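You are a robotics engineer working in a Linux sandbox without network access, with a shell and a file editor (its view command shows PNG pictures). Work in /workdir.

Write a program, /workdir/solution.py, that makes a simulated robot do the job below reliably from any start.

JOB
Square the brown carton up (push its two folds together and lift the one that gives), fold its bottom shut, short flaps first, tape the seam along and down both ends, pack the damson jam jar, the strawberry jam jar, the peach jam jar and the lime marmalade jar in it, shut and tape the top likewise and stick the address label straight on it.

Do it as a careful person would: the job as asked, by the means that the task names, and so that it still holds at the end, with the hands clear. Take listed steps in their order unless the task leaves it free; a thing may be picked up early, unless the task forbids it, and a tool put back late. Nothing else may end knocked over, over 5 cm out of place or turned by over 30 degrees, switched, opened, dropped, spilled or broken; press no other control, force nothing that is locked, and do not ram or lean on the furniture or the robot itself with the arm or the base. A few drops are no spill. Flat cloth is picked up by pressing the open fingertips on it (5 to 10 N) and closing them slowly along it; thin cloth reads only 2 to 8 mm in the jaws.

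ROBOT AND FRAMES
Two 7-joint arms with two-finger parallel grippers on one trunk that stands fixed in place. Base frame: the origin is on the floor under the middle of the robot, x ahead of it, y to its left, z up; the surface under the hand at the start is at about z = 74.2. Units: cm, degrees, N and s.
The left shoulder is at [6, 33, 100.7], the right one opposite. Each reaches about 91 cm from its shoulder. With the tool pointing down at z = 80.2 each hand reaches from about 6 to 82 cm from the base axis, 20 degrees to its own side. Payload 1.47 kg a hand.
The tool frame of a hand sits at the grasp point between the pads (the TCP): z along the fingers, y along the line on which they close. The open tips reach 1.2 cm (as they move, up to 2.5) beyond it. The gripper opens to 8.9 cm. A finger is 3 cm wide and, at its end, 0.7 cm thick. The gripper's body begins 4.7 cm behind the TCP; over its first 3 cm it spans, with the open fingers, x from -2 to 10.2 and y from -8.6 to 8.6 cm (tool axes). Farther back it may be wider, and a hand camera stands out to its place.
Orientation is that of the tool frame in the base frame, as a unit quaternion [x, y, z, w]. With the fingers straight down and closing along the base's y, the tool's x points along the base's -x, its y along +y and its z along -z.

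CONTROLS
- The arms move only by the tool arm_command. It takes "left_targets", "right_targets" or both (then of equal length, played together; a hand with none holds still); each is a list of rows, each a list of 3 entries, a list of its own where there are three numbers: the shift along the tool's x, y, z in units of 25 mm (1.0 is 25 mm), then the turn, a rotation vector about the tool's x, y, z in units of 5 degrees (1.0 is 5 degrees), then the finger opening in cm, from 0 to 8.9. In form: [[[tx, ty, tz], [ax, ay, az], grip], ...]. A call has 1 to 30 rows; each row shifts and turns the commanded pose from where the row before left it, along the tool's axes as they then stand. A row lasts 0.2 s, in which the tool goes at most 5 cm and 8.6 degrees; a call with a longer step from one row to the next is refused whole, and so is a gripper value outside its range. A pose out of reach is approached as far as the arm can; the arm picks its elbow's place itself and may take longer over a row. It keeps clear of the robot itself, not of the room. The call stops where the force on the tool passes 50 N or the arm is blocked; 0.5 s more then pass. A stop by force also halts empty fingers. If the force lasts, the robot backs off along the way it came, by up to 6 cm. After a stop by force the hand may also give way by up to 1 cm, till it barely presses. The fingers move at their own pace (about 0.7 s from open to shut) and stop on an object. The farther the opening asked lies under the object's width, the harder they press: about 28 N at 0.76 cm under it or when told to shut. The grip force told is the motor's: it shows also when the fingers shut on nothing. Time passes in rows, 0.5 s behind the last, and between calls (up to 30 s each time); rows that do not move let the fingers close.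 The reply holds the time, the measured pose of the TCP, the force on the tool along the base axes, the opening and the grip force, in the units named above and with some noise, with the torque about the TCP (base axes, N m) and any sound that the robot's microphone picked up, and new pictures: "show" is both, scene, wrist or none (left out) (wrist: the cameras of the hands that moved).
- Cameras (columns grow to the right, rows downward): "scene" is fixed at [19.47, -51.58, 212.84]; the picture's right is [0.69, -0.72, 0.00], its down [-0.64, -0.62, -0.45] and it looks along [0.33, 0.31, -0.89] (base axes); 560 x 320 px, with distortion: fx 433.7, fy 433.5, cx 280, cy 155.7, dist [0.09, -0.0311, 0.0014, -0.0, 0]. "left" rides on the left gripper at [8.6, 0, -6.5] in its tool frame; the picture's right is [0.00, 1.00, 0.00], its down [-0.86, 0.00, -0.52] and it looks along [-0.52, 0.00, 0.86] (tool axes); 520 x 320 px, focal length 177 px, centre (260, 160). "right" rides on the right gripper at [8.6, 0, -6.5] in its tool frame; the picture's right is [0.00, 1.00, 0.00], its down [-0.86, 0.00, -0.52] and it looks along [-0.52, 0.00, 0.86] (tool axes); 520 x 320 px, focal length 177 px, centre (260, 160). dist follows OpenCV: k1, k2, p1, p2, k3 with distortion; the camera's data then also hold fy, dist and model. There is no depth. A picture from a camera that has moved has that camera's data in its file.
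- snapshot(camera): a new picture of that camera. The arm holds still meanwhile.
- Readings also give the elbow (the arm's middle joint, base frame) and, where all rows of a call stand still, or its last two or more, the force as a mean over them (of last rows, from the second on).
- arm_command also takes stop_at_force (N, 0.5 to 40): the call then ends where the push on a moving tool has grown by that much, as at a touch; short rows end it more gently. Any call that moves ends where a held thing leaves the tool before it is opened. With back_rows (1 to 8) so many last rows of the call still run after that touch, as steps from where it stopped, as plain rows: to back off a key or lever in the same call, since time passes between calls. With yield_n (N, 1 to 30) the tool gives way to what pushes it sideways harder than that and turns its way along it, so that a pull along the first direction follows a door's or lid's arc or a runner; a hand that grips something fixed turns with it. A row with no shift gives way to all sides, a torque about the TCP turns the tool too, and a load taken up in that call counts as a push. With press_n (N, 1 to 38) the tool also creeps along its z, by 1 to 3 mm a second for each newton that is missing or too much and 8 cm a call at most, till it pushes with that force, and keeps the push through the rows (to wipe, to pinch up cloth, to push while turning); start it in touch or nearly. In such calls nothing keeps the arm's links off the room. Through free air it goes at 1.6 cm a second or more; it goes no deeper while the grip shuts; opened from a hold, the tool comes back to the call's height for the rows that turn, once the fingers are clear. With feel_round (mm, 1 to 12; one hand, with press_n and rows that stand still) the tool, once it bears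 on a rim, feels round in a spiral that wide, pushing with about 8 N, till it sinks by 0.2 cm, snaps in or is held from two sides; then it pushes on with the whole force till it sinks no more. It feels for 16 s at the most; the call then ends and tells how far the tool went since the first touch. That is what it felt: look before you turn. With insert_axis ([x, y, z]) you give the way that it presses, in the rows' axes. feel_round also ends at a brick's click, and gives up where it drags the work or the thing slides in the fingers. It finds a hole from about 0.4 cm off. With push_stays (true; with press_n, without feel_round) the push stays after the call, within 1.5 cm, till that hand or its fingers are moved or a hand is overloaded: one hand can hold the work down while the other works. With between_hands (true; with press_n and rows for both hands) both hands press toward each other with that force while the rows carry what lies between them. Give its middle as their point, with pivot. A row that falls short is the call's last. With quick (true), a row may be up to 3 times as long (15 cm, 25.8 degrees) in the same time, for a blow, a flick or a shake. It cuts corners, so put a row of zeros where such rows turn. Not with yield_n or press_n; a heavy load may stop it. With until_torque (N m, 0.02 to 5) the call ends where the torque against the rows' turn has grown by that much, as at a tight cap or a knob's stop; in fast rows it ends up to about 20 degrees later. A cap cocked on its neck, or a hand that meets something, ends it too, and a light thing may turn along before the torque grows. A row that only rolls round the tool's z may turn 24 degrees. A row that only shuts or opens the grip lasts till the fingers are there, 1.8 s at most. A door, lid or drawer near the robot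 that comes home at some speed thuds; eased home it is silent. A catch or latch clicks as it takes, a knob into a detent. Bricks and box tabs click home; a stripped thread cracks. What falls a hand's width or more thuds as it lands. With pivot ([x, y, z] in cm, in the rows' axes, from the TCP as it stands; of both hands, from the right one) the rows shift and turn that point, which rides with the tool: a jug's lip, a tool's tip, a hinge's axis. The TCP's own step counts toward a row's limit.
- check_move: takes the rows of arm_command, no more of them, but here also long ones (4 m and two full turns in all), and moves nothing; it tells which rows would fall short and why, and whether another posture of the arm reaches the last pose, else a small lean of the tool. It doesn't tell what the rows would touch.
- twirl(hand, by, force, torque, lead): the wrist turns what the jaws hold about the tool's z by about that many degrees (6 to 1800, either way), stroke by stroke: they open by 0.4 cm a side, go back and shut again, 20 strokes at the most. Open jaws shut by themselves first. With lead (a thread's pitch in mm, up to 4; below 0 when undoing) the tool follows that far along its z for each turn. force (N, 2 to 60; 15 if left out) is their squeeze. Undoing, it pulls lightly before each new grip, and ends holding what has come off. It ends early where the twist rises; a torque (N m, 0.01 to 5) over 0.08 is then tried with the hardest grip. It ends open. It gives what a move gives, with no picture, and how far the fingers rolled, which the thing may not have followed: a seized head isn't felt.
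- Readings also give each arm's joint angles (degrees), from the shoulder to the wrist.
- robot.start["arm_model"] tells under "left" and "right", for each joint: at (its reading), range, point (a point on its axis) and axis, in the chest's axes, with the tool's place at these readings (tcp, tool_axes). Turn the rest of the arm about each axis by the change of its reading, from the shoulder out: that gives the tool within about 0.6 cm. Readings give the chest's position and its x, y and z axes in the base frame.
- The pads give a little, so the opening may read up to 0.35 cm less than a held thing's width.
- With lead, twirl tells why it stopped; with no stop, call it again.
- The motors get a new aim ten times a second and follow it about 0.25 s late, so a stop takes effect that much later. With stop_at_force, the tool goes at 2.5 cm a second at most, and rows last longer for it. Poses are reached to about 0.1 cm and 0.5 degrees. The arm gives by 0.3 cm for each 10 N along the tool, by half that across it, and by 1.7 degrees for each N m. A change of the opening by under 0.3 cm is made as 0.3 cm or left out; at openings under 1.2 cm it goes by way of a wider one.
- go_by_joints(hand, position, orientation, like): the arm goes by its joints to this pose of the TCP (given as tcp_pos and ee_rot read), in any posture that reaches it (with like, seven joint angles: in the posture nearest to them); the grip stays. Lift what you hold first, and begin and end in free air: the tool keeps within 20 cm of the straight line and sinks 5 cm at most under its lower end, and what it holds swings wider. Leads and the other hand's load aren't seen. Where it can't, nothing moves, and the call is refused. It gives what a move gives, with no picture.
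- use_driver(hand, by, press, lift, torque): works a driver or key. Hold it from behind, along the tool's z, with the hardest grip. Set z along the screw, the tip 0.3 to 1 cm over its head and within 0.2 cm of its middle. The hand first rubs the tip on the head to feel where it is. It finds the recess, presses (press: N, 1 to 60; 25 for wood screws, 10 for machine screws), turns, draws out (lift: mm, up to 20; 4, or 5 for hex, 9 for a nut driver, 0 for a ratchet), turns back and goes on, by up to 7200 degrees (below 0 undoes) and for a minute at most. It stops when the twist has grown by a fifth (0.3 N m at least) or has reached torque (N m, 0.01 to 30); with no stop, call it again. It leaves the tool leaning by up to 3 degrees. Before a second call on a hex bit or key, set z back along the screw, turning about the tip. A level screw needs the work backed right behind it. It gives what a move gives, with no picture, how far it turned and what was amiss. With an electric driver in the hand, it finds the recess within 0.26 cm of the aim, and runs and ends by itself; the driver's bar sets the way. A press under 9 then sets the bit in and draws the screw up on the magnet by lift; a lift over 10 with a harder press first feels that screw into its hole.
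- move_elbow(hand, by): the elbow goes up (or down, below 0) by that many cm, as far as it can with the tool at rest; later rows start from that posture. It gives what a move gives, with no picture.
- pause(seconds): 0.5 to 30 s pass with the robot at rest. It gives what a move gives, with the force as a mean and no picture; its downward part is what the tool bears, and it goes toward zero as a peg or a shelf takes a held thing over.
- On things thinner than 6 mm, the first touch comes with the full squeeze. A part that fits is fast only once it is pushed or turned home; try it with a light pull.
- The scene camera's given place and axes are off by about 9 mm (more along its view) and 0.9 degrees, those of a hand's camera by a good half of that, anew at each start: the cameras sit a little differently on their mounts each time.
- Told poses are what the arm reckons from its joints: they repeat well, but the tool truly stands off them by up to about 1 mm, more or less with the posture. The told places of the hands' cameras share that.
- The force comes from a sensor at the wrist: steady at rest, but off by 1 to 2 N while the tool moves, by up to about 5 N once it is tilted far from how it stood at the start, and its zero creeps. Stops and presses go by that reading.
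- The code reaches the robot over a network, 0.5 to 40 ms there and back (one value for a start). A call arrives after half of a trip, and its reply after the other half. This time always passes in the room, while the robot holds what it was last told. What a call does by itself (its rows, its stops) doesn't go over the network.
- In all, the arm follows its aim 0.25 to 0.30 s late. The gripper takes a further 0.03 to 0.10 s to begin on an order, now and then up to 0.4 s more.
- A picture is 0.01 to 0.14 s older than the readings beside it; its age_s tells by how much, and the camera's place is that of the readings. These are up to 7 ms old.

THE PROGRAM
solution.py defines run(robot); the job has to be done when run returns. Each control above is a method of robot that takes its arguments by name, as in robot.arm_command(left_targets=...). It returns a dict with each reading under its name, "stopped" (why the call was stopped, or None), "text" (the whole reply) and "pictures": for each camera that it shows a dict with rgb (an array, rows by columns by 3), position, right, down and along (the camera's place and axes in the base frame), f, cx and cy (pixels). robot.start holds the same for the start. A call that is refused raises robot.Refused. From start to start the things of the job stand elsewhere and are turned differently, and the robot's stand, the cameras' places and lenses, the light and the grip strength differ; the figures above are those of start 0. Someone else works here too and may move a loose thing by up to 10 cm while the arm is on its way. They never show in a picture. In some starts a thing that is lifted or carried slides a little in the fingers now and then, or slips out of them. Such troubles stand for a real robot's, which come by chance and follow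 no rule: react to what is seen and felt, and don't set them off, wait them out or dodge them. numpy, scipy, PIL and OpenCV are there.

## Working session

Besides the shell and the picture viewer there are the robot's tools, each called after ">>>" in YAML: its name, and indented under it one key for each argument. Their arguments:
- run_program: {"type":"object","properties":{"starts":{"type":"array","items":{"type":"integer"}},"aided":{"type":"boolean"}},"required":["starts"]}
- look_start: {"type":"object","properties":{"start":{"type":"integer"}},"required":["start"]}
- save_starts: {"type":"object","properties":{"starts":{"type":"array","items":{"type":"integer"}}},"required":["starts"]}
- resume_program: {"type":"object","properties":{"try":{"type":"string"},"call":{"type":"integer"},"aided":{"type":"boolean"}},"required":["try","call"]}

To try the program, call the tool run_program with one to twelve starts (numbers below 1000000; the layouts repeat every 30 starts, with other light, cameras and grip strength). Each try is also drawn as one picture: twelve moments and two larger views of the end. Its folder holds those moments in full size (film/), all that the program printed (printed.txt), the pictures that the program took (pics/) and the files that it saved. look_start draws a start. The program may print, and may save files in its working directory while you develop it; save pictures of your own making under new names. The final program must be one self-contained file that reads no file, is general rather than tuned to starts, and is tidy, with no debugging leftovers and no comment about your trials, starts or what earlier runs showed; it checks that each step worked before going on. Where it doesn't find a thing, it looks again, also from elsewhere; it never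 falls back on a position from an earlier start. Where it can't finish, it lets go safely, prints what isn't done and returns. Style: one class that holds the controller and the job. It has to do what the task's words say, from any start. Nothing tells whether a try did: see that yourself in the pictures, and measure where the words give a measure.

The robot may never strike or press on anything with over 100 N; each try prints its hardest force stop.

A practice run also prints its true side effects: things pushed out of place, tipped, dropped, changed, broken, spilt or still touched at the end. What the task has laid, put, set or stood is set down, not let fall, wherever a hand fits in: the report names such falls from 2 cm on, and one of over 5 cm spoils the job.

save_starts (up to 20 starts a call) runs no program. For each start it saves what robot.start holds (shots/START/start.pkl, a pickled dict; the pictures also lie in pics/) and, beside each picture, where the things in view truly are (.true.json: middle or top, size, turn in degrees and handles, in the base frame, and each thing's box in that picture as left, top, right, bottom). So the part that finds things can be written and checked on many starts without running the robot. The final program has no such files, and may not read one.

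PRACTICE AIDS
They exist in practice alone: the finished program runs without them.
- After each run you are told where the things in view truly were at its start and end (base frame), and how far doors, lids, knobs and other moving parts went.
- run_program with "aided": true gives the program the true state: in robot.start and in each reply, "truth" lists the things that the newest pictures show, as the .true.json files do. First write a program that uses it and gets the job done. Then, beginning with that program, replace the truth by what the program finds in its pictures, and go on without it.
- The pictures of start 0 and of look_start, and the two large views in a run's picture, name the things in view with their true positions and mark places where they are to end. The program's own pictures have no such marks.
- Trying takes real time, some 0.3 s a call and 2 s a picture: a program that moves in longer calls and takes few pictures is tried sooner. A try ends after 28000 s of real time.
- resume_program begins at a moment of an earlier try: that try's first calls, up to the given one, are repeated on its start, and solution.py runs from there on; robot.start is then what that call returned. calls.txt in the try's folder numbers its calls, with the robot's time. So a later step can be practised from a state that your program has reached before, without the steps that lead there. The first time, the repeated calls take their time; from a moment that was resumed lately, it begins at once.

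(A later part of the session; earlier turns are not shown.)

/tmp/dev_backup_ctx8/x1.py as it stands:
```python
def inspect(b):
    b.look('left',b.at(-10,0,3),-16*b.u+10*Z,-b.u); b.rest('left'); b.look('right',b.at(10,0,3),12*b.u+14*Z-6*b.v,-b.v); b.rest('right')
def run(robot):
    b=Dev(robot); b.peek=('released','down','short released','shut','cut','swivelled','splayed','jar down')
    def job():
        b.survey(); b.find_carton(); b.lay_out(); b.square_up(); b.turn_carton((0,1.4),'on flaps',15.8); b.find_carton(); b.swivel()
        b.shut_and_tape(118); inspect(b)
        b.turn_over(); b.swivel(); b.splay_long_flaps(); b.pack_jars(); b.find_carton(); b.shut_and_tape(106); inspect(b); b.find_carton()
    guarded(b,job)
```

>>> run_program:
  starts: [39,40,41,44,46,47]
  aided: true

```text
start 39: the program ran to its end; ended at 999 s after 534 calls; force stops 1, the hardest at 62 N; side effects: none; picture: runs/067_start39/film.png
truly, at the start (base frame, cm): brown carton middle [65.7, -24.8, 74.4], turned -92.0 degrees; damson jam jar middle [48.5, 8.6, 77.1], turned -107.0 degrees; brown carton inside top [61.7, -24.7, 81.5], turned -92.0 degrees; strawberry jam jar middle [53.1, -3.3, 77.1], turned 172.0 degrees; peach jam jar middle [57.6, 11.0, 77.1], turned 164.0 degrees; lime marmalade jar middle [62.4, 0.1, 77.1], turned -134.0 degrees; address label middle [71.0, -2.0, 81.5], turned -90.0 degrees; brown carton left bottom flap middle [58.0, -21.6, 75.0], turned to 0.0 degrees (shut 90.0, open 0.0); brown carton front bottom flap middle [57.6, -24.6, 74.4], turned to 0.0 degrees (shut 90.0, open 0.0); brown carton back bottom flap middle [57.1, -38.6, 75.3], turned to 0.0 degrees (shut 90.0, open 0.0); brown carton right bottom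 flap middle [57.4, -41.6, 74.6], turned to -0.0 degrees (shut 90.0, open 0.0); brown carton left wall middle [65.8, -21.8, 75.0], turned to 2.0 degrees (shut 90.0, open 0.0); brown carton back wall middle [65.3, -38.8, 75.3], turned to 178.0 degrees (shut 90.0, open 0.0); label feeder middle [73.6, -2.0, 77.7], turned -90.0 degrees
truly, at the end (base frame, cm): brown carton middle [66.5, -25.3, 78.9], turned -52.0 degrees; damson jam jar middle [60.7, -24.3, 78.0], turned -97.0 degrees; strawberry jam jar middle [66.2, -31.7, 78.0], turned 175.0 degrees; peach jam jar middle [55.9, -27.8, 78.0], turned 157.0 degrees; lime marmalade jar middle [61.8, -35.4, 78.0], turned -96.0 degrees; address label middle [71.0, -2.0, 81.5], turned -90.0 degrees; brown carton back top flap middle [57.3, -32.8, 86.0], turned to 45.0 degrees (shut 90.0, open 0.0); brown carton left top flap middle [56.9, -24.6, 83.4], turned to 85.3 degrees (shut 90.0, open 0.0); brown carton right top flap middle [65.0, -35.1, 83.3], turned to 87.1 degrees (shut 90.0, open 0.0); brown carton back wall middle [55.3, -34.4, 78.9], turned to 91.0 degrees (shut 90.0, open 0.0); brown carton left wall middle [54.6, -21.9, 78.9], turned to 89.0 degrees (shut 90.0, open 0.0); brown carton front top flap middle [69.3, -23.1, 83.6], turned to -89.0 degrees (shut 90.0, open 0.0); brown carton right wall middle [67.2, -37.9, 78.9], turned to 89.0 degrees (shut 90.0, open 0.0); brown carton back bottom flap middle [58.1, -32.2, 74.4], turned to 90.0 degrees (shut 90.0, open 0.0); brown carton left bottom flap middle [56.9, -24.6, 74.7], turned to 89.7 degrees (shut 90.0, open 0.0); brown carton front bottom flap middle [63.7, -27.5, 74.4], turned to 90.0 degrees (shut 90.0, open 0.0)
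truly, parts that move: brown carton left bottom flap turns from 90 (shut) to 0 (open) degrees: 0 at the start, 0 to 100 on the way, 89.7 at the end; brown carton front bottom flap turns from 90 (shut) to 0 (open) degrees: 0 at the start, -0.1 to 90.3 on the way, 90 at the end; brown carton back bottom flap turns from 90 (shut) to 0 (open) degrees: 0 at the start, -0.3 to 90.3 on the way, 90 at the end; brown carton right bottom flap turns from 90 (shut) to 0 (open) degrees: -0 at the start, -0 to 107.4 on the way, 89.7 at the end; brown carton left wall turns from 90 (shut) to 0 (open) degrees: 2 at the start, 2 to 135 on the way, 89 at the end; brown carton back wall turns from 90 (shut) to 0 (open) degrees: 178 at the start, 45 to 178 on the way, 91 at the end; brown carton right wall turns from 90 (shut) to 0 (open) degrees: 2 at the start, 2 to 135 on the way, 89 at the end; brown carton left top flap turns from 90 (shut) to 0 (open) degrees: 0 at the start, -3 to 105.2 on the way, 85.3 at the end
Stopped because hard stop. Not done: shutting and taping its top, sticking the label on.

start 40: the program ran to its end; ended at 1155 s after 611 calls; force stops 0; side effects: none; picture: runs/067_start40/film.png
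truly, at the start (base frame, cm): damson jam jar middle [54.2, 20.0, 77.1], turned -176.0 degrees; brown carton inside top [62.5, -4.3, 81.5], turned -79.0 degrees; strawberry jam jar middle [63.7, 22.5, 77.1], turned 74.0 degrees; peach jam jar middle [63.7, 14.3, 77.1], turned -64.0 degrees; lime marmalade jar middle [71.6, 29.2, 77.1], turned -92.0 degrees; address label middle [74.9, 17.6, 81.5], turned -87.0 degrees; brown carton front bottom flap middle [58.4, -5.1, 74.4], turned to 0.0 degrees (shut 90.0, open 0.0); brown carton left bottom flap middle [58.3, -2.0, 75.0], turned to 0.0 degrees (shut 90.0, open 0.0); brown carton back bottom flap middle [61.0, -18.8, 75.3], turned to 0.0 degrees (shut 90.0, open 0.0); brown carton left wall middle [65.9, -0.6, 75.0], turned to 2.0 degrees (shut 90.0, open 0.0); brown carton back wall middle [69.0, -17.3, 75.3], turned to 178.0 degrees (shut 90.0, open 0.0); brown carton left top flap middle [73.5, 0.8, 75.0], turned to 0.0 degrees (shut 90.0, open 0.0); brown carton front top flap middle [74.4, -2.1, 74.4], turned to 0.0 degrees (shut 90.0, open 0.0); brown carton back top flap middle [77.0, -15.8, 75.3], turned to 0.0 degrees (shut 90.0, open 0.0)
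truly, at the end (base frame, cm): brown carton middle [63.7, -3.8, 78.9], turned -35.0 degrees; address label middle [59.2, -9.5, 83.7], turned -124.0 degrees; brown carton back top flap middle [57.7, -12.8, 83.5], turned to 90.0 degrees (shut 90.0, open 0.0); brown carton back wall middle [55.6, -15.7, 78.9], turned to 91.1 degrees (shut 90.0, open 0.0); brown carton right top flap middle [65.0, -13.6, 83.1], turned to 89.7 degrees (shut 90.0, open 0.0); brown carton left top flap middle [54.3, -5.9, 83.1], turned to 89.7 degrees (shut 90.0, open 0.0)
truly, parts that move: brown carton front bottom flap turns from 90 (shut) to 0 (open) degrees: 0 at the start, 0 to 90.3 on the way, 90 at the end; brown carton left bottom flap turns from 90 (shut) to 0 (open) degrees: 0 at the start, 0 to 103.6 on the way, 89.7 at the end; brown carton back bottom flap turns from 90 (shut) to 0 (open) degrees: 0 at the start, 0 to 90.3 on the way, 90 at the end; brown carton left wall turns from 90 (shut) to 0 (open) degrees: 2 at the start, 2 to 135 on the way, 88.9 at the end; brown carton back wall turns from 90 (shut) to 0 (open) degrees: 178 at the start, 45 to 178 on the way, 91.1 at the end; brown carton left top flap turns from 90 (shut) to 0 (open) degrees: 0 at the start, -3 to 90 on the way, 89.7 at the end; brown carton front top flap turns from 90 (shut) to 0 (open) degrees: 0 at the start, -62.3 to 90.1 on the way, 90 at the end; brown carton back top flap turns from 90 (shut) to 0 (open) degrees: 0 at the start, -62.3 to 90.3 on the way, 90 at the end

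start 41: the program ran to its end; ended at 741 s after 403 calls; force stops 0; side effects: none; picture: runs/067_start41/film.png
truly, at the start (base frame, cm): brown carton middle [69.3, -24.0, 74.4], turned -77.0 degrees; damson jam jar middle [58.6, -0.4, 77.1], turned 26.0 degrees; brown carton inside top [65.5, -24.9, 81.5], turned -77.0 degrees; strawberry jam jar middle [60.3, 17.1, 77.1], turned 13.0 degrees; peach jam jar middle [71.0, 18.0, 77.1], turned -95.0 degrees; lime marmalade jar middle [58.6, 8.1, 77.1], turned 110.0 degrees; address label middle [71.2, 2.6, 81.5], turned -87.0 degrees; brown carton left bottom flap middle [61.1, -22.8, 75.0], turned to 0.0 degrees (shut 90.0, open 0.0); brown carton front bottom flap middle [61.4, -25.9, 74.4], turned to 0.0 degrees (shut 90.0, open 0.0); brown carton left wall middle [68.6, -21.1, 75.0], turned to 2.0 degrees (shut 90.0, open 0.0); brown carton back bottom flap middle [64.6, -39.5, 75.3], turned to 0.0 degrees (shut 90.0, open 0.0)
truly, at the end (base frame, cm): brown carton middle [73.0, -15.6, 78.9], turned -46.0 degrees; damson jam jar middle [66.1, -15.4, 78.0], turned 23.0 degrees; brown carton inside top [67.8, -20.6, 75.0], turned -46.0 degrees; strawberry jam jar middle [72.7, -22.4, 78.0], turned -21.0 degrees; peach jam jar middle [62.3, -18.9, 78.0], turned -15.0 degrees; lime marmalade jar middle [68.9, -26.4, 78.0], turned 26.0 degrees; address label middle [71.2, 2.6, 81.5], turned -87.0 degrees; brown carton back top flap middle [61.2, -26.9, 86.5], turned to -34.0 degrees (shut 90.0, open 0.0); brown carton left top flap middle [60.7, -13.2, 86.7], turned to -1.3 degrees (shut 90.0, open 0.0); brown carton back wall middle [62.6, -25.5, 78.9], turned to 90.2 degrees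 (shut 90.0, open 0.0); brown carton right top flap middle [74.9, -28.0, 86.7], turned to -1.3 degrees (shut 90.0, open 0.0); brown carton left wall middle [60.8, -13.2, 78.9], turned to 89.8 degrees (shut 90.0, open 0.0); brown carton front top flap middle [74.2, -14.5, 86.7], turned to -27.3 degrees (shut 90.0, open 0.0)
truly, parts that move: brown carton left bottom flap turns from 90 (shut) to 0 (open) degrees: 0 at the start, 0 to 98.9 on the way, 89.6 at the end; brown carton front bottom flap turns from 90 (shut) to 0 (open) degrees: 0 at the start, -0.1 to 90.3 on the way, 90 at the end; brown carton left wall turns from 90 (shut) to 0 (open) degrees: 2 at the start, 2 to 135 on the way, 89.8 at the end; brown carton back bottom flap turns from 90 (shut) to 0 (open) degrees: 0 at the start, 0 to 90.3 on the way, 90 at the end; brown carton left top flap turns from 90 (shut) to 0 (open) degrees: 0 at the start, -2.9 to 0 on the way, -1.3 at the end; brown carton front top flap turns from 90 (shut) to 0 (open) degrees: 0 at the start, -62.6 to 1.6 on the way, -27.3 at the end; brown carton back wall turns from 90 (shut) to 0 (open) degrees: 178 at the start, 45 to 178 on the way, 90.2 at the end; brown carton back top flap turns from 90 (shut) to 0 (open) degrees: 0 at the start, -61.1 to 1.6 on the way, -34 at the end
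Stopped because the right hand missed the near flap. Not done: shutting and taping its top, sticking the label on.

start 44: the program ran to its end; ended at 1037 s after 550 calls; force stops 0; side effects: none; picture: runs/067_start44/film.png
truly, at the start (base frame, cm): brown carton middle [50.9, -15.9, 74.4], turned -62.0 degrees; damson jam jar middle [49.4, 19.8, 77.1], turned 87.0 degrees; brown carton inside top [47.4, -17.7, 81.5], turned -62.0 degrees; strawberry jam jar middle [58.0, 26.3, 77.1], turned 88.0 degrees; peach jam jar middle [46.0, 11.2, 77.1], turned -12.0 degrees; lime marmalade jar middle [54.8, 11.4, 77.1], turned -114.0 degrees; address label middle [66.0, 13.0, 81.5], turned -90.0 degrees; brown carton left bottom flap middle [42.6, -16.9, 75.0], turned to 0.0 degrees (shut 90.0, open 0.0); brown carton left wall middle [49.5, -13.2, 75.0], turned to 2.0 degrees (shut 90.0, open 0.0); brown carton front bottom flap middle [43.7, -19.7, 74.4], turned to 0.0 degrees (shut 90.0, open 0.0); brown carton left top flap middle [56.3, -9.6, 75.0], turned to 0.0 degrees (shut 90.0, open 0.0); brown carton front top flap middle [58.1, -12.1, 74.4], turned to 0.0 degrees (shut 90.0, open 0.0); brown carton back bottom flap middle [50.3, -32.1, 75.3], turned to 0.0 degrees (shut 90.0, open 0.0); brown carton back wall middle [57.5, -28.2, 75.3], turned to 178.0 degrees (shut 90.0, open 0.0); brown carton back top flap middle [64.7, -24.4, 75.3], turned to 0.0 degrees (shut 90.0, open 0.0); label feeder middle [68.6, 13.0, 77.7], turned -90.0 degrees
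truly, at the end (base frame, cm): brown carton middle [64.9, -7.1, 78.9], turned -36.0 degrees; address label middle [60.8, -13.0, 83.7], turned -126.0 degrees; brown carton back top flap middle [58.8, -16.0, 83.5], turned to 90.0 degrees (shut 90.0, open 0.0); brown carton back wall middle [56.7, -18.9, 78.9], turned to 91.0 degrees (shut 90.0, open 0.0); brown carton right top flap middle [66.1, -16.9, 83.1], turned to 89.7 degrees (shut 90.0, open 0.0); brown carton left top flap middle [55.4, -9.1, 83.1], turned to 89.7 degrees (shut 90.0, open 0.0); red tape gun middle [57.7, -50.4, 76.9], turned -1.0 degrees; brown carton front top flap middle [62.8, -10.0, 83.5], turned to 90.0 degrees (shut 90.0, open 0.0)
truly, parts that move: brown carton left bottom flap turns from 90 (shut) to 0 (open) degrees: 0 at the start, 0 to 100.1 on the way, 89.7 at the end; brown carton left wall turns from 90 (shut) to 0 (open) degrees: 2 at the start, 2 to 135 on the way, 89 at the end; brown carton front bottom flap turns from 90 (shut) to 0 (open) degrees: 0 at the start, -0.3 to 90.3 on the way, 90 at the end; brown carton left top flap turns from 90 (shut) to 0 (open) degrees: 0 at the start, -3.5 to 90 on the way, 89.7 at the end; brown carton front top flap turns from 90 (shut) to 0 (open) degrees: 0 at the start, -62.4 to 90.3 on the way, 90 at the end; brown carton back bottom flap turns from 90 (shut) to 0 (open) degrees: 0 at the start, 0 to 90.3 on the way, 90 at the end; brown carton back wall turns from 90 (shut) to 0 (open) degrees: 178 at the start, 45 to 178 on the way, 91 at the end; brown carton back top flap turns from 90 (shut) to 0 (open) degrees: 0 at the start, -60.9 to 90.3 on the way, 90 at the end

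start 46: the program ran to its end; ended at 1759 s after 965 calls; force stops 0; side effects: none; picture: runs/067_start46/film.png
truly, at the start (base frame, cm): damson jam jar middle [53.1, 16.0, 77.1], turned -105.0 degrees; brown carton inside top [57.6, -20.1, 81.5], turned -90.0 degrees; strawberry jam jar middle [52.6, 4.3, 77.1], turned 130.0 degrees; peach jam jar middle [65.0, 18.1, 77.1], turned 14.0 degrees; lime marmalade jar middle [63.2, 5.2, 77.1], turned 116.0 degrees; address label middle [75.2, 8.2, 81.5], turned -85.0 degrees; brown carton left bottom flap middle [53.8, -17.0, 75.0], turned to 0.0 degrees (shut 90.0, open 0.0); brown carton front bottom flap middle [53.4, -20.0, 74.4], turned to 0.0 degrees (shut 90.0, open 0.0); brown carton left wall middle [61.6, -17.1, 75.0], turned to 2.0 degrees (shut 90.0, open 0.0); brown carton back bottom flap middle [53.3, -34.0, 75.3], turned to 0.0 degrees (shut 90.0, open 0.0); brown carton back wall middle [61.5, -34.1, 75.3], turned to 178.0 degrees (shut 90.0, open 0.0); brown carton left top flap middle [69.3, -17.1, 75.0], turned to 0.0 degrees (shut 90.0, open 0.0); brown carton front top flap middle [69.7, -20.2, 74.4], turned to 0.0 degrees (shut 90.0, open 0.0); brown carton back top flap middle [69.6, -34.1, 75.3], turned to 0.0 degrees (shut 90.0, open 0.0)
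truly, at the end (base frame, cm): brown carton middle [64.5, -15.6, 78.9], turned -34.0 degrees; damson jam jar middle [58.4, -16.1, 78.0], turned -126.0 degrees; brown carton inside top [60.4, -21.5, 75.0], turned -34.0 degrees; peach jam jar middle [54.9, -20.5, 78.0], turned 19.0 degrees; lime marmalade jar middle [62.0, -26.5, 78.0], turned 102.0 degrees; address label middle [75.2, 8.2, 81.5], turned -85.0 degrees; brown carton back top flap middle [57.8, -25.0, 85.7], turned to 51.8 degrees (shut 90.0, open 0.0); brown carton left top flap middle [54.8, -17.8, 83.3], turned to 87.7 degrees (shut 90.0, open 0.0); brown carton back wall middle [56.2, -27.3, 78.9], turned to 89.0 degrees (shut 90.0, open 0.0); brown carton front top flap middle [62.9, -17.9, 85.7], turned to 51.9 degrees (shut 90.0, open 0.0); brown carton right top flap middle [65.9, -25.1, 83.3], turned to 87.7 degrees (shut 90.0, open 0.0); brown carton left wall middle [51.9, -15.8, 78.9], turned to 91.0 degrees (shut 90.0, open 0.0); brown carton back bottom flap middle [58.2, -24.4, 74.4], turned to 90.0 degrees (shut 90.0, open 0.0)
truly, parts that move: brown carton left bottom flap turns from 90 (shut) to 0 (open) degrees: 0 at the start, 0 to 101.4 on the way, 89.7 at the end; brown carton front bottom flap turns from 90 (shut) to 0 (open) degrees: 0 at the start, -0.2 to 90.4 on the way, 90 at the end; brown carton left wall turns from 90 (shut) to 0 (open) degrees: 2 at the start, 2 to 135 on the way, 91 at the end; brown carton back bottom flap turns from 90 (shut) to 0 (open) degrees: 0 at the start, -5.6 to 90.3 on the way, 90 at the end; brown carton back wall turns from 90 (shut) to 0 (open) degrees: 178 at the start, 45 to 178 on the way, 89 at the end; brown carton left top flap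 turns from 90 (shut) to 0 (open) degrees: 0 at the start, -3 to 91.7 on the way, 87.7 at the end; brown carton front top flap turns from 90 (shut) to 0 (open) degrees: 0 at the start, -62.8 to 90.3 on the way, 51.9 at the end; brown carton back top flap turns from 90 (shut) to 0 (open) degrees: 0 at the start, -61.1 to 90.3 on the way, 51.8 at the end
Stopped because the tape does not lie along the seam and down both ends. Not done: shutting and taping its top, sticking the label on.

start 47: the program ran to its end; ended at 1025 s after 558 calls; force stops 0; side effects: none; picture: runs/067_start47/film.png
truly, at the start (base frame, cm): damson jam jar middle [58.0, 3.3, 77.1], turned 87.0 degrees; brown carton inside top [56.9, -20.8, 81.5], turned -108.0 degrees; strawberry jam jar middle [48.9, 4.5, 77.1], turned 135.0 degrees; peach jam jar middle [53.7, 14.0, 77.1], turned 19.0 degrees; lime marmalade jar middle [68.8, 16.2, 77.1], turned 177.0 degrees; address label middle [71.0, 3.0, 81.5], turned -90.0 degrees; brown carton back bottom flap middle [48.6, -32.8, 75.3], turned to 0.0 degrees (shut 90.0, open 0.0); brown carton front bottom flap middle [52.9, -19.5, 74.4], turned to 0.0 degrees (shut 90.0, open 0.0); brown carton left bottom flap middle [54.2, -16.8, 75.0], turned to 0.0 degrees (shut 90.0, open 0.0); brown carton back wall middle [56.3, -35.3, 75.3], turned to 178.0 degrees (shut 90.0, open 0.0); brown carton left wall middle [61.6, -19.2, 75.0], turned to 2.0 degrees (shut 90.0, open 0.0); brown carton back top flap middle [64.0, -37.8, 75.3], turned to 0.0 degrees (shut 90.0, open 0.0); brown carton left top flap middle [68.9, -21.6, 75.0], turned to 0.0 degrees (shut 90.0, open 0.0); brown carton front top flap middle [68.4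, -24.5, 74.4], turned to 0.0 degrees (shut 90.0, open 0.0)
truly, at the end (base frame, cm): brown carton middle [71.5, -21.6, 78.9], turned -63.0 degrees; address label middle [71.0, 3.0, 81.5], turned -90.0 degrees; brown carton back top flap middle [61.8, -26.5, 83.5], turned to 90.1 degrees (shut 90.0, open 0.0); brown carton back wall middle [58.6, -28.1, 78.9], turned to 90.3 degrees (shut 90.0, open 0.0); brown carton right top flap middle [68.0, -30.8, 83.1], turned to 89.9 degrees (shut 90.0, open 0.0); brown carton left top flap middle [62.1, -18.9, 83.1], turned to 89.9 degrees (shut 90.0, open 0.0); brown carton front top flap middle [68.3, -23.2, 83.5], turned to 90.2 degrees (shut 90.0, open 0.0); brown carton right wall middle [69.6, -34.0, 78.9], turned to 89.7 degrees (shut 90.0, open 0.0); brown carton left wall middle [60.5, -15.7, 78.9], turned to 89.7 degrees (shut 90.0, open 0.0)
truly, parts that move: brown carton back bottom flap turns from 90 (shut) to 0 (open) degrees: 0 at the start, 0 to 90.3 on the way, 90 at the end; brown carton front bottom flap turns from 90 (shut) to 0 (open) degrees: 0 at the start, -0.1 to 90.3 on the way, 90 at the end; brown carton left bottom flap turns from 90 (shut) to 0 (open) degrees: 0 at the start, 0 to 100.7 on the way, 89.7 at the end; brown carton back wall turns from 90 (shut) to 0 (open) degrees: 178 at the start, 45 to 178 on the way, 90.3 at the end; brown carton left wall turns from 90 (shut) to 0 (open) degrees: 2 at the start, 2 to 135 on the way, 89.7 at the end; brown carton back top flap turns from 90 (shut) to 0 (open) degrees: 0 at the start, -59.8 to 90.4 on the way, 90.1 at the end; brown carton left top flap turns from 90 (shut) to 0 (open) degrees: 0 at the start, -1.5 to 90 on the way,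 89.9 at the end; brown carton front top flap turns from 90 (shut) to 0 (open) degrees: 0 at the start, -63.1 to 90.3 on the way, 90.2 at the end
Stopped because the tape does not lie along the seam and down both ends. Not done: shutting and taping its top, sticking the label on.
```

```bash
cd /workdir && ls dev && wc -l dev/p*.py && cat dev/t.sh dev/b.sh dev/x1.py && ls runs | tail -8
```

```text
b.sh
cal.py
colours.py
core.py
dbg.py
dry.py
dryjob.py
ed.py
fitik.py
flap.py
gun.py
ikfit.py
ikscan.py
j.py
jarbench.py
jumps.py
kin.py
kv.py
l.sh
m.sh
mats.pkl
mont.py
old
p0_head.py
p0_shapes.py
p1_motion.py
p2_vision.py
p3_box.py
p4_tape.py
p5_jars.py
p6_label.py
p7_run.py
r.sh
refit.py
s.sh
shots.py
study.py
study2.py
study3.py
study4.py
study5.py
study6.py
study7.py
study8.py
t.sh
truth.py
vis.py
x1.py
x2.py
x3.py
  135 dev/p0_head.py
  163 dev/p0_shapes.py
  172 dev/p1_motion.py
  271 dev/p2_vision.py
  347 dev/p3_box.py
  164 dev/p4_tape.py
  113 dev/p5_jars.py
  107 dev/p6_label.py
   98 dev/p7_run.py
 1570 total
#!/bin/bash
# troubles and milestones of the last n runs
cd /workdir; date; for R in $(ls -d runs/* | tail -${1:-1}); do echo "== $R $(grep -c DONE $R/log.txt) steps; $(tail -1 $R/calls.txt | cut -d' ' -f1-3)"; grep -E "TROUBLE|!!|label on lid|label in hand" $R/log.txt | grep -v "row 1'\]" | sed -E 's/ L\[.*//; s/; the commanded pose is now the measured one//' | cut -c1-${2:-200}; tail -4 $R/printed.txt | cut -c1-250; done
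#!/bin/bash
cd /workdir; cat dev/p[0-9]_*.py dev/truth.py "$@" > solution.py; python3 -m py_compile solution.py
def run(robot):
    b=Dev(robot); b.peek=('released','down','short released','shut','cut','swivelled','splayed','jar down','laid','let go')
    b.do_job(); b.state()
066_start72
066_start88
067_start39
067_start40
067_start41
067_start44
067_start46
067_start47
```

```bash
cd /workdir && cat dev/p0_head.py dev/p0_shapes.py dev/p1_motion.py
```

```text
"""Square up a flat carton, tape its bottom, pack four jars, tape its top and stick the label on.

Units are cm, degrees and N in the robot's base frame. A pose is (TCP position, tool axes, finger opening).
The carton's frame: u runs along its length from its left end to its right end, v across it away from the
robot; s, t and h are distances along u, v and upward from the middle of its walls.
"""
import functools
import itertools
import re

import cv2
import numpy as np
from scipy.ndimage import binary_fill_holes
from scipy.optimize import least_squares
from scipy.spatial.transform import Rotation

X, Y, Z = np.eye(3)
HANDS = ('left', 'right')
SIDE = {'left': 1, 'right': -1}

# The robot.
SHOULDER = {'left': np.array([6, 33, 100.7]), 'right': np.array([6, -33, 100.7])}
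CAMERA_PLACE, CAMERA_TILT = np.array([8.6, 0, -6.5]), -31
WRIST_LENGTH = 24.7
ARM_GIVE, WRIST_GIVE = 0.05, 2.8e-4  # cm for each N, and radians for each N cm
DOWN = np.diag([1.0, -1.0, -1.0])  # fingers down, camera on the far side
REST = {'left': np.array([38.0, 36, 112]), 'right': np.array([46.0, -36, 114])}
ELBOW_UP = [0, -10, 0, 110, 0, 80, 0]
ELBOW_FOR_TAPING = [-32, 10, 3, 100, 0, 60, -30]
WRIST_ROLLED = [-15, 3, 20, 105, 38, 25, 88]
ELBOW_WIDE = {'left': [-30, 70, 75, 120, 0, -40, -65], 'right': [-75, 65, 70, 130, 0, -5, -75]}

# The carton. Heights are from the middle of its walls.
HALF_LENGTH, HALF_WIDTH, FLAP, CARD = 10.0, 7.0, 7.0, 0.38
SHORT_HINGE, LONG_HINGE, LID = 4.2, 4.58, 4.96
FLAT_HALF_LENGTH = 17.2
ROLL = -70  # how far from upright the hands are rolled when they begin a quarter turn of the carton
MAT_TOP = 74.2
MIDDLE_HEIGHT = {'flat': 0.55, 'lying': 7.38, 'on flaps': 11.58, 'upright': 4.96}

# The tape gun, from the middle of its outline: along it toward the roller, and across it toward the roll.
GUN_GRIP, GUN_ROLLER, GUN_ROLL = np.array([-5.2, -1.74, 0.25]), np.array([14.1, -5.0, 0]), np.array([4.1, 0.95, 0])
GUN_HEIGHT, GUN_LEAN, GUN_SAG, ROLLER_RADIUS, EDGE_RADIUS = 76.9, 42, 46.5, 1.2, 1.55
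ROLLER_AT_WALL = HALF_LENGTH + CARD + ROLLER_RADIUS

JARS = ('damson jam jar', 'strawberry jam jar', 'peach jam jar', 'lime marmalade jar')
JAR_RADIUS, LID_RADIUS, JAR_HEIGHT, JAR_GRIP_HEIGHT, TABLE_TOP = 2.5, 2.0, 6.2, 4.7, 74.0
JAR_SLOTS = ((-3.9, 2.9, 22), (3.9, 2.9, 22), (-3.9, -2.9, 0), (3.9, -2.9, 0))  # s, t, and the hand's tilt

# The label: how far its stripe is from its near end, how deep it is gripped, and by what angle it droops from the fingers.
LABEL_HALF_SIZE, LABEL_HEIGHT, LABEL_STRIPE, LABEL_GRIP, LABEL_DROOP = np.array([5.7, 4.6, 0]), 81.5, 4.5, 1.5, 6
MAT_HALF_SIZE = np.array([16, 22, 0])

GOOD_FIT = 0.88

# Ranges of hue, each with a range of saturation and a least brightness.
COLOURS = {'card': [(17, 50, 0.24, 1, 0.1), (28, 68, 0.12, 1, 0.93)], 'mat': [(122, 190, 0.2, 1, 0.12)],
           'red': [(-15, 15, 0.45, 1, 0.12)], 'grey': [(0, 360, 0, 0.24, 0.12)],
           'damson jam jar': [(255, 335, 0.33, 1, 0.12), (255, 335, 0.2, 1, 0.65)],
           'strawberry jam jar': [(-15, 10, 0.36, 1, 0.12), (-15, 8, 0.2, 1, 0.75)],
           'peach jam jar': [(11, 27, 0.25, 1, 0.4), (27, 32.5, 0.5, 1, 0.4), (32.5, 42, 0.5, 1, 0.93)],
           'lime marmalade jar': [(58, 120, 0.33, 1, 0.28), (70, 130, 0.14, 1, 0.6)]}


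def sin(degrees):
    return np.sin(np.radians(degrees))


def cos(degrees):
    return np.cos(np.radians(degrees))


def unit(vector):
    return np.asarray(vector, float) / np.linalg.norm(vector)


def heading(degrees):
    return np.array([cos(degrees), sin(degrees), 0.0])


def bearing(vector):
    return np.degrees(np.arctan2(vector[1], vector[0]))


def turned(axis, degrees):
    return cv2.Rodrigues(unit(axis) * np.radians(degrees))[0]


def turn_vector(matrix):
    return np.degrees(cv2.Rodrigues(matrix)[0].ravel())


def tool_axes(fingers, camera):
    """Tool axes with the fingers along one direction and the camera's side toward another."""
    z = unit(fingers)
    x = unit(camera - z * (camera @ z))
    return np.column_stack([x, np.cross(z, x), z])


def leaning(toward, tilt, camera):
    """Tool axes with the fingers down and the wrist leaning toward a level direction."""
    return tool_axes(-sin(tilt) * unit(toward) - cos(tilt) * Z, camera)


def finger_reach(opening):
    """How far the fingertips stand beyond the TCP."""
    return 1.2 + 1.3 * np.sqrt(max(0.0, 1 - (opening / 8.9) ** 2.2))


def by_tips(tips, axes, opening=0.0):
    return tips - finger_reach(opening) * axes[:, 2], axes, opening


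def moved(pose, shift):
    return (pose[0] + shift, *pose[1:])


def swing_and_twist(hand, axes):
    """Tool axes as a swing of the fingers from straight down and a twist about them, within the wrist's range."""
    across = np.cross(-Z, axes[:, 2])
    size = np.linalg.norm(across)
    swing = across / size * np.arctan2(size, -axes[2, 2]) if size > 1e-9 else np.zeros(3)
    rest = DOWN @ cv2.Rodrigues(swing)[0].T @ axes
    twist = bearing(rest[:, 0])
    return swing, twist + 360 * SIDE[hand] * (twist * SIDE[hand] < -172)


def reach_left_over(hand, pose):
    """How much farther the arm could stretch at this pose."""
    arm = pose[0] - WRIST_LENGTH * pose[1][:, 2] - SHOULDER[hand]
    along = unit(arm) @ pose[1][:, 2]
    return np.sqrt(64.9 ** 2 - (7.6 * along) ** 2) + 7.6 * np.sqrt(1 - along ** 2) - np.linalg.norm(arm)



# A solid is a set of points that stands for its convex hull, and a shape is a list of solids.

def block(middle, half, axes=np.eye(3)):
    return middle + (np.array(list(itertools.product((-1, 1), repeat=3))) * half) @ axes.T


def drum(middle, radius, half_height):
    return np.array([middle + radius * heading(a) + z * Z for a in range(0, 360, 10) for z in (-half_height, half_height)])


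def placed(shape, place, axes):
    return [place + solid @ axes.T for solid in shape]


def carton_shape(stance, skew, leans):
    """The carton about its middle, with its end walls `skew` out of square.

    `leans` tells, for its bottom and its top, how far the short flaps, the near and the far long flap lean in.
    """
    if stance == 'flat':
        return [block(-0.1 * Z, [FLAT_HALF_LENGTH, LONG_HINGE + FLAP, 0.45])]
    shape = []
    for out, apart, half, hinge, which in ((X, HALF_LENGTH, HALF_WIDTH, SHORT_HINGE, 0), (-X, HALF_LENGTH, HALF_WIDTH, SHORT_HINGE, 0),
                                           (-Y, HALF_WIDTH, HALF_LENGTH, LONG_HINGE, 1), (Y, HALF_WIDTH, HALF_LENGTH, LONG_HINGE, 2)):
        along = np.cross(Z, out)
        shape.append(block((apart + CARD / 2) * out, [half + CARD, CARD / 2, LONG_HINGE], np.column_stack([along, out, Z])))
        for end, lean in zip((-Z, Z), leans[:, which]):
            flap, face = cos(lean) * end - sin(lean) * out, sin(lean) * end + cos(lean) * out
            shape.append(block(apart * out + hinge * end + FLAP / 2 * flap + CARD / 2 * face, [half, CARD / 2, FLAP / 2],
                               np.column_stack([along, face, flap])))
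    turn = turned(X, {'upright': 0, 'lying': 90, 'on flaps': 180}[stance])
    return placed(shape, np.zeros(3), turn @ np.column_stack([X, sin(skew) * X + cos(skew) * Y, Z]))


def gun_shape():
    """The red parts of the tape gun: the core of its roll and its handle."""
    return [drum(GUN_ROLL + 2.6 * Z, 3.7, 0.05), block([-9.2, GUN_GRIP[1], GUN_GRIP[2]], [6.1, 1.05, 1.4])]


def hand_shape(opening):
    """The two fingers, their links, and then the rest of the hand."""
    return ([block([0, side * (opening / 2 + 0.8), finger_reach(opening) - 3], [1.9, 1.3, 3.5]) for side in (-1, 1)]
            + [block([0, side * (opening / 4 + 4), -4.5], [2.2, 2.6, 2.2]) for side in (-1, 1)]
            + [block([0, 0, -16], [5, 6, 11.5]), block([8, 0, -7.5], [3, 5, 2.5])])


def hand_outline(opening):
    """Points on the outside of a hand and its wrist."""
    tip, links = finger_reach(opening), 5 + 3.6 * opening / 8.9
    parts = [((-1.5, 1.5), (opening / 2 + 0.7,), (tip,)), ((-1.5, 1.5), (opening / 2 + 1.2,), tip - np.arange(1.5, 6, 1.5)),
             ((-1.8, 1.8), (links,), (-4.3, -6)), ((-2.3, 2.3), (0, 2.6, 5.2), (-4.7,)), ((-6,), (2,), (-9, -12)),
             ((-3.8, 0, 3.8), (0, 4), (-9, -12, -15)), ((7, 10.2), (0, 2.3, 4.5), (-5.5, -9)),
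             ((-4.8, 0, 4.8), (0, 4.5), (-18, -21, -24, -27))]
    return np.array([(x, side * y, z) for part in parts for x, y, z in itertools.product(*part) for side in (-1, 1)])


def project(view, points):
    local = (points - view['place']) @ view['axes']
    return view['centre'] + view['f'] * local[..., :2] / np.maximum(local[..., 2:], 0.5)


def rays(view, pixels):
    return np.insert((pixels - view['centre']) / view['f'], 2, 1, axis=-1) @ view['axes'].T


def on_level(view, pixels, height):
    """Where the rays through some pixels meet a level plane."""
    along = rays(view, pixels)
    return view['place'] + along * (height - view['place'][2]) / np.minimum(along[..., 2:], -1e-3)


def drawn(view, shape):
    """How much of each pixel a shape covers."""
    rows, columns = view['hsv'].shape[:2]
    canvas = np.zeros((2 * rows, 2 * columns), np.uint8)
    for solid in shape:
        if ((solid - view['place']) @ view['axes'][:, 2]).max() > 1:
            cv2.fillConvexPoly(canvas, cv2.convexHull(np.int32(32 * project(view, solid) - 8)), 255, shift=4)
    return cv2.resize(canvas, (columns, rows), interpolation=cv2.INTER_AREA).astype(np.float32) / 255


def coloured(view, colour):
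    hue, saturation, value = cv2.split(view['hsv'])
    return np.any([((hue - first) % 360 < last - first) & (palest <= saturation) & (saturation <= deepest) & (value > least)
                   for first, last, palest, deepest, least in COLOURS[colour]], axis=0)


def grown(mask, pixels):
    return cv2.dilate(mask.astype(np.uint8), np.ones((2 * pixels + 1,) * 2, np.uint8)) > 0


def patches(mask, least):
    """The pixels of each connected patch of a mask, the largest first."""
    _, labels, stats, _ = cv2.connectedComponentsWithStats(grown(~grown(~mask, 1), 1).astype(np.uint8))
    order = [index for index in 1 + np.argsort(-stats[1:, 4]) if stats[index, 4] >= least]
    return [np.argwhere(labels == index)[:, ::-1] + 0.5 for index in order]


def corrected(view, error):
    """A view with its camera shifted along, and turned about, its own axes."""
    return {**view, 'place': view['place'] + view['axes'] @ error[:3],
            'axes': view['axes'] @ cv2.Rodrigues(np.radians(error[3:]))[0]}


def mount_errors(views):
    """How the hands' cameras must sit on their mounts for the rays to the same spots in different views to meet."""
    def gaps(one, other, pixels, other_pixels):
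        base = unit(other['place'] - one['place'])
        a, b = (along / np.linalg.norm(along, axis=1, keepdims=True) for along in (rays(one, pixels), rays(other, other_pixels)))
        across_a, across_b = np.cross(base, a), np.cross(base, b)
        return one['f'] * (across_a * b).sum(1) / np.sqrt((across_a ** 2 + across_b ** 2).sum(1))

    def misfit(errors):
        true = [corrected(view, errors[:6] if view['hand'] == 'left' else errors[6:]) for view in views]
        return np.concatenate([gaps(true[i], true[j], a, b) for i, j, a, b in pairs] + [0.5 * errors])

    finder, pairs = cv2.SIFT_create(contrastThreshold=0.01, enable_precise_upscale=True), []
    spots = [finder.detectAndCompute(np.uint8(255 * view['rgb'].mean(2)), np.uint8(view['clear'])) for view in views]
    for i, j in itertools.combinations(range(len(views)), 2):
        alike = [spots[i][0][best.queryIdx].pt + spots[j][0][best.trainIdx].pt
                 for best, second in cv2.BFMatcher().knnMatch(spots[i][1], spots[j][1], k=2)
                 if best.distance < 0.75 * second.distance]
        if len(alike) >= 8 and np.linalg.norm(views[i]['place'] - views[j]['place']) > 5:
            a, b = np.hsplit(np.array(alike) + 0.5, 2)
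            near = abs(gaps(views[i], views[j], a, b)) < 8
            pairs.append((i, j, a[near], b[near]))
    errors = np.zeros(12)
    for scale in (2, 0.3):
        errors = least_squares(misfit, errors, loss='cauchy', f_scale=scale).x
    return {'left': errors[:6], 'right': errors[6:]}


def fit(targets, model, guess, spread, blurs=(12, 5, 2)):
    """The values with which a model's outlines lie best on what pictures show, and how well they agree (0 to 1).

    A target is (pixels that show the thing, pixels that count); the model gives a drawing for each target.
    `spread` says how far the values may be from the guess, in cm or degrees.
    """
    def misfit(values, blur):
        parts = [cv2.resize((drawing - seen) * counts, None, fx=1.5 / blur, fy=1.5 / blur, interpolation=cv2.INTER_AREA)
                 for drawing, (seen, counts) in zip(model(values), targets)]
        parts = [cv2.GaussianBlur(part, (0, 0), 1.5).ravel() for part in parts]
        return np.r_[np.concatenate(parts) * np.sqrt(blur), (values - guess) / spread]

    best = np.array(guess, float)
    for blur in blurs:
        steps = np.eye(len(best)) * 0.2 * np.sqrt(blur)
        for _ in range(6):
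            slopes = np.column_stack([(misfit(best + step, blur) - misfit(best - step, blur)) / (2 * step.max())
                                      for step in steps])
            change = np.linalg.lstsq(slopes, -misfit(best, blur), rcond=None)[0]
            best += change
            if np.abs(change).max() < 0.02 * blur:
                break
    both = either = 0
    for drawing, (seen, counts) in zip(model(best), targets):
        inside = drawing > 0.5
        near = grown(inside, 1 + int(0.1 * np.sqrt(inside.sum()))) & counts
        both += (inside & seen & counts).sum()
        either += max(((inside | seen) & near).sum(), 0.4 * inside.sum(), 30)
    return best, both / either



class Trouble(Exception):
    """A step did not work."""


class Refusal(Trouble):
    """The robot refused a call."""


class Slipped(Trouble):
    """What a hand carried has left it."""


class CartonPacker:
    def __init__(self, robot):
        self.robot = robot
        self.reading = dict(robot.start)
        self.aim = {hand: (*self.pose(hand), 0.0 if self.reading[hand + '_finger_force'] > 10
                           else min(8.9, self.opening(hand))) for hand in HANDS}
        self.camera_error = self.white = None
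        self.held = self.mat = self.label = self.gun = self.gun_home = self.roller = self.gun_axes = None
        self.middle, self.u, self.v, self.skew, self.leans = np.zeros(3), -Y, X, 0, np.zeros((2, 3))
        self.stance, self.possible_stances = 'flat', set()
        self.label_in_hand = self.label_laid = False
        self.jars, self.lifted, self.packed, self.sounds = {}, set(), {}, ''

    # ---------------------------------------------------------------- readings and motion

    def call(self, control, **arguments):
        try:
            reply = getattr(self.robot, control)(**arguments)
        except self.robot.Refused as refusal:
            raise Refusal(f'the robot refused a move ({refusal})') from None
        self.reading.update(reply)
        self.sounds += reply.get('heard') or ''
        return reply

    def pose(self, hand):
        return (np.array(self.reading[hand + '_tcp_pos'], float),
                Rotation.from_quat(self.reading[hand + '_ee_rot']).as_matrix())

    def opening(self, hand):
        return self.reading[hand + '_gripper_width']

    def force(self, hand):
        return np.array(self.reading[hand + '_contact_force'], float)

    def tips(self, hand):
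        position, axes = self.pose(hand)
        return position + finger_reach(min(8.9, self.opening(hand))) * axes[:, 2]

    def path(self, ways, step, turn, rows, on):
        """The poses, row by row, that take each hand through its waypoints."""
        paths = {hand: [self.aim[hand] if on else (*self.pose(hand), self.aim[hand][2])] for hand in ways}
        for index in range(max(map(len, ways.values()))):
            legs, count = {}, rows
            for hand, way in ways.items():
                start, given = paths[hand][-1], (*way[min(index, len(way) - 1)], None, None)
                end = [old if new is None else new for old, new in zip(start, given)]
                (swing0, twist0), (swing1, twist1) = (swing_and_twist(hand, pose[1]) for pose in (start, end))
                degrees = np.degrees(np.linalg.norm(swing1 - swing0)) + abs(twist1 - twist0)
                if degrees < 40:
                    degrees = 1.05 * np.linalg.norm(turn_vector(start[1].T @ end[1]))
                count = max(count, int(np.ceil(max(np.linalg.norm(end[0] - start[0]) / step, degrees / turn))))
                legs[hand] = np.r_[start[0], swing0, twist0], np.r_[end[0], swing1, twist1], end[2]
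            for hand, (first, last, opening) in legs.items():
                for row in np.linspace(first, last, count + 1)[1:]:
                    paths[hand].append((row[:3], cv2.Rodrigues(row[3:6])[0] @ DOWN @ turned(Z, row[6]), opening))
        return paths

    @staticmethod
    def rows_of(path):
        return [[(axes.T @ (end - start) / 2.5).tolist(), (turn_vector(axes.T @ end_axes) / 5).tolist(), float(opening)]
                for (start, axes, _), (end, end_axes, opening) in zip(path, path[1:])]

    def move(self, left=None, right=None, step=4.5, turn=8.4, rows=1, hold=0, on=False, must=True, **options):
        """Take the hands through poses; a part left out or None stays. Tells whether they got there untouched.

        The way starts from the measured pose, or with `on` from the last aim, which keeps a push as it is.
        Without `must`, it is no trouble if a hand stops short.
        """
        ways = {hand: way if isinstance(way, list) else [way]
                for hand, way in zip(HANDS, (left, right)) if way is not None}
        paths = {hand: path + path[-1:] * hold for hand, path in self.path(ways, step, turn, rows, on).items()}
        while min(map(len, paths.values())) > 1:
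            parts = {hand: path[:31] for hand, path in paths.items()}
            reply = self.call('arm_command', **{hand + '_targets': self.rows_of(part) for hand, part in parts.items()},
                              **options)
            stop, short = reply['stopped'] or '', 'out of reach' in reply['text']
            self.aim.update({hand: part[-1] for hand, part in parts.items()})
            for hand in HANDS if stop else parts if short or 'press_n' in options else ():
                self.aim[hand] = (*self.pose(hand), self.aim[hand][2])
            self.check_hold()
            if 'left the tool' in stop:
                row = int(re.search(r'row (\d+)', stop).group(1))
                paths = self.path({hand: path[row:] for hand, path in paths.items()}, step, turn, 1, False)
            elif stop or short:
                self.need(not (must and short), 'a hand could not reach its place')
                self.need(not must or 'stop_at_force' in options, 'a hand met something in its way')
                return False
            else:
                paths = {hand: path[30:] for hand, path in paths.items()}
        return True

    def shift(self, hand, by, **options):
        start = self.aim[hand] if options.get('on') else self.pose(hand)
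        return self.move(**{hand: (start[0] + by,)}, **options)

    def grip(self, hand, opening):
        self.move(**{hand: (None, None, opening)}, on=True)
        return self.opening(hand)

    def bear(self, hand, push, free, travel=2.0):
        """Feel ahead till the hand pushes with a force and nothing sideways, by the reading `free` of no touch."""
        start, size = self.aim[hand][0], np.linalg.norm(push)
        for _ in range(14):
            felt, fingers = free - self.force(hand), self.aim[hand][1][:, 2]
            missing = push - felt
            if np.linalg.norm(missing) < max(1.0, 0.15 * size):
                return True
            if np.linalg.norm(self.pose(hand)[0] - start) > travel:
                break
            step = 0.06 * missing - 0.035 * fingers * (fingers @ missing)
            if felt @ push < size:
                step = 0.4 * push / size
            self.shift(hand, step / max(1, np.linalg.norm(step) / 0.7), step=0.5, hold=1, on=True, must=False)
        return felt @ push > 0.6 * size ** 2

    @staticmethod
    def raised(hand, pose, height):
        """A pose brought to a height, and drawn toward the shoulder as far as the arm's length asks."""
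        pose = (np.r_[pose[0][:2], height], *pose[1:])
        while reach_left_over(hand, pose) < 2.5:
            pose = moved(pose, unit((SHOULDER[hand] - pose[0]) * [1, 1, 0]))
        return pose

    def rise(self, hand, height):
        if self.pose(hand)[0][2] < height - 1:
            self.move(**{hand: self.raised(hand, self.pose(hand), height)}, must=False)

    def go(self, hand, pose, like):
        """Take a hand through free air to a pose, in the arm's posture that is nearest to some joint angles."""
        self.rise(hand, 107)
        try:
            reply = self.call('go_by_joints', hand=hand, position=pose[0].tolist(), like=list(like),
                              orientation=Rotation.from_matrix(pose[1]).as_quat().tolist())
        except Refusal:
            self.move(**{hand: pose[:2]})
        else:
            self.aim[hand] = (*self.pose(hand), self.aim[hand][2])
            self.check_hold()
            self.need(not reply['stopped'], 'a hand met something in its way')

    def carries(self, hand):
        return self.held[1] if self.held and self.held[0] == hand else None

    def check_hold(self):
        """Notice when the fingers have shut on nothing, although they should carry a thing."""
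        if self.held and self.opening(self.held[0]) < 1:
            name, self.held = self.held[1], None
            raise Slipped(f'the {name} slipped out of the fingers')

    def rest(self, hand):
        self.go(hand, (REST[hand], DOWN), ELBOW_UP)

    def need(self, condition, trouble):
        if not condition:
            raise Trouble(trouble)

    def mark(self, tag, *values):
        pass
```

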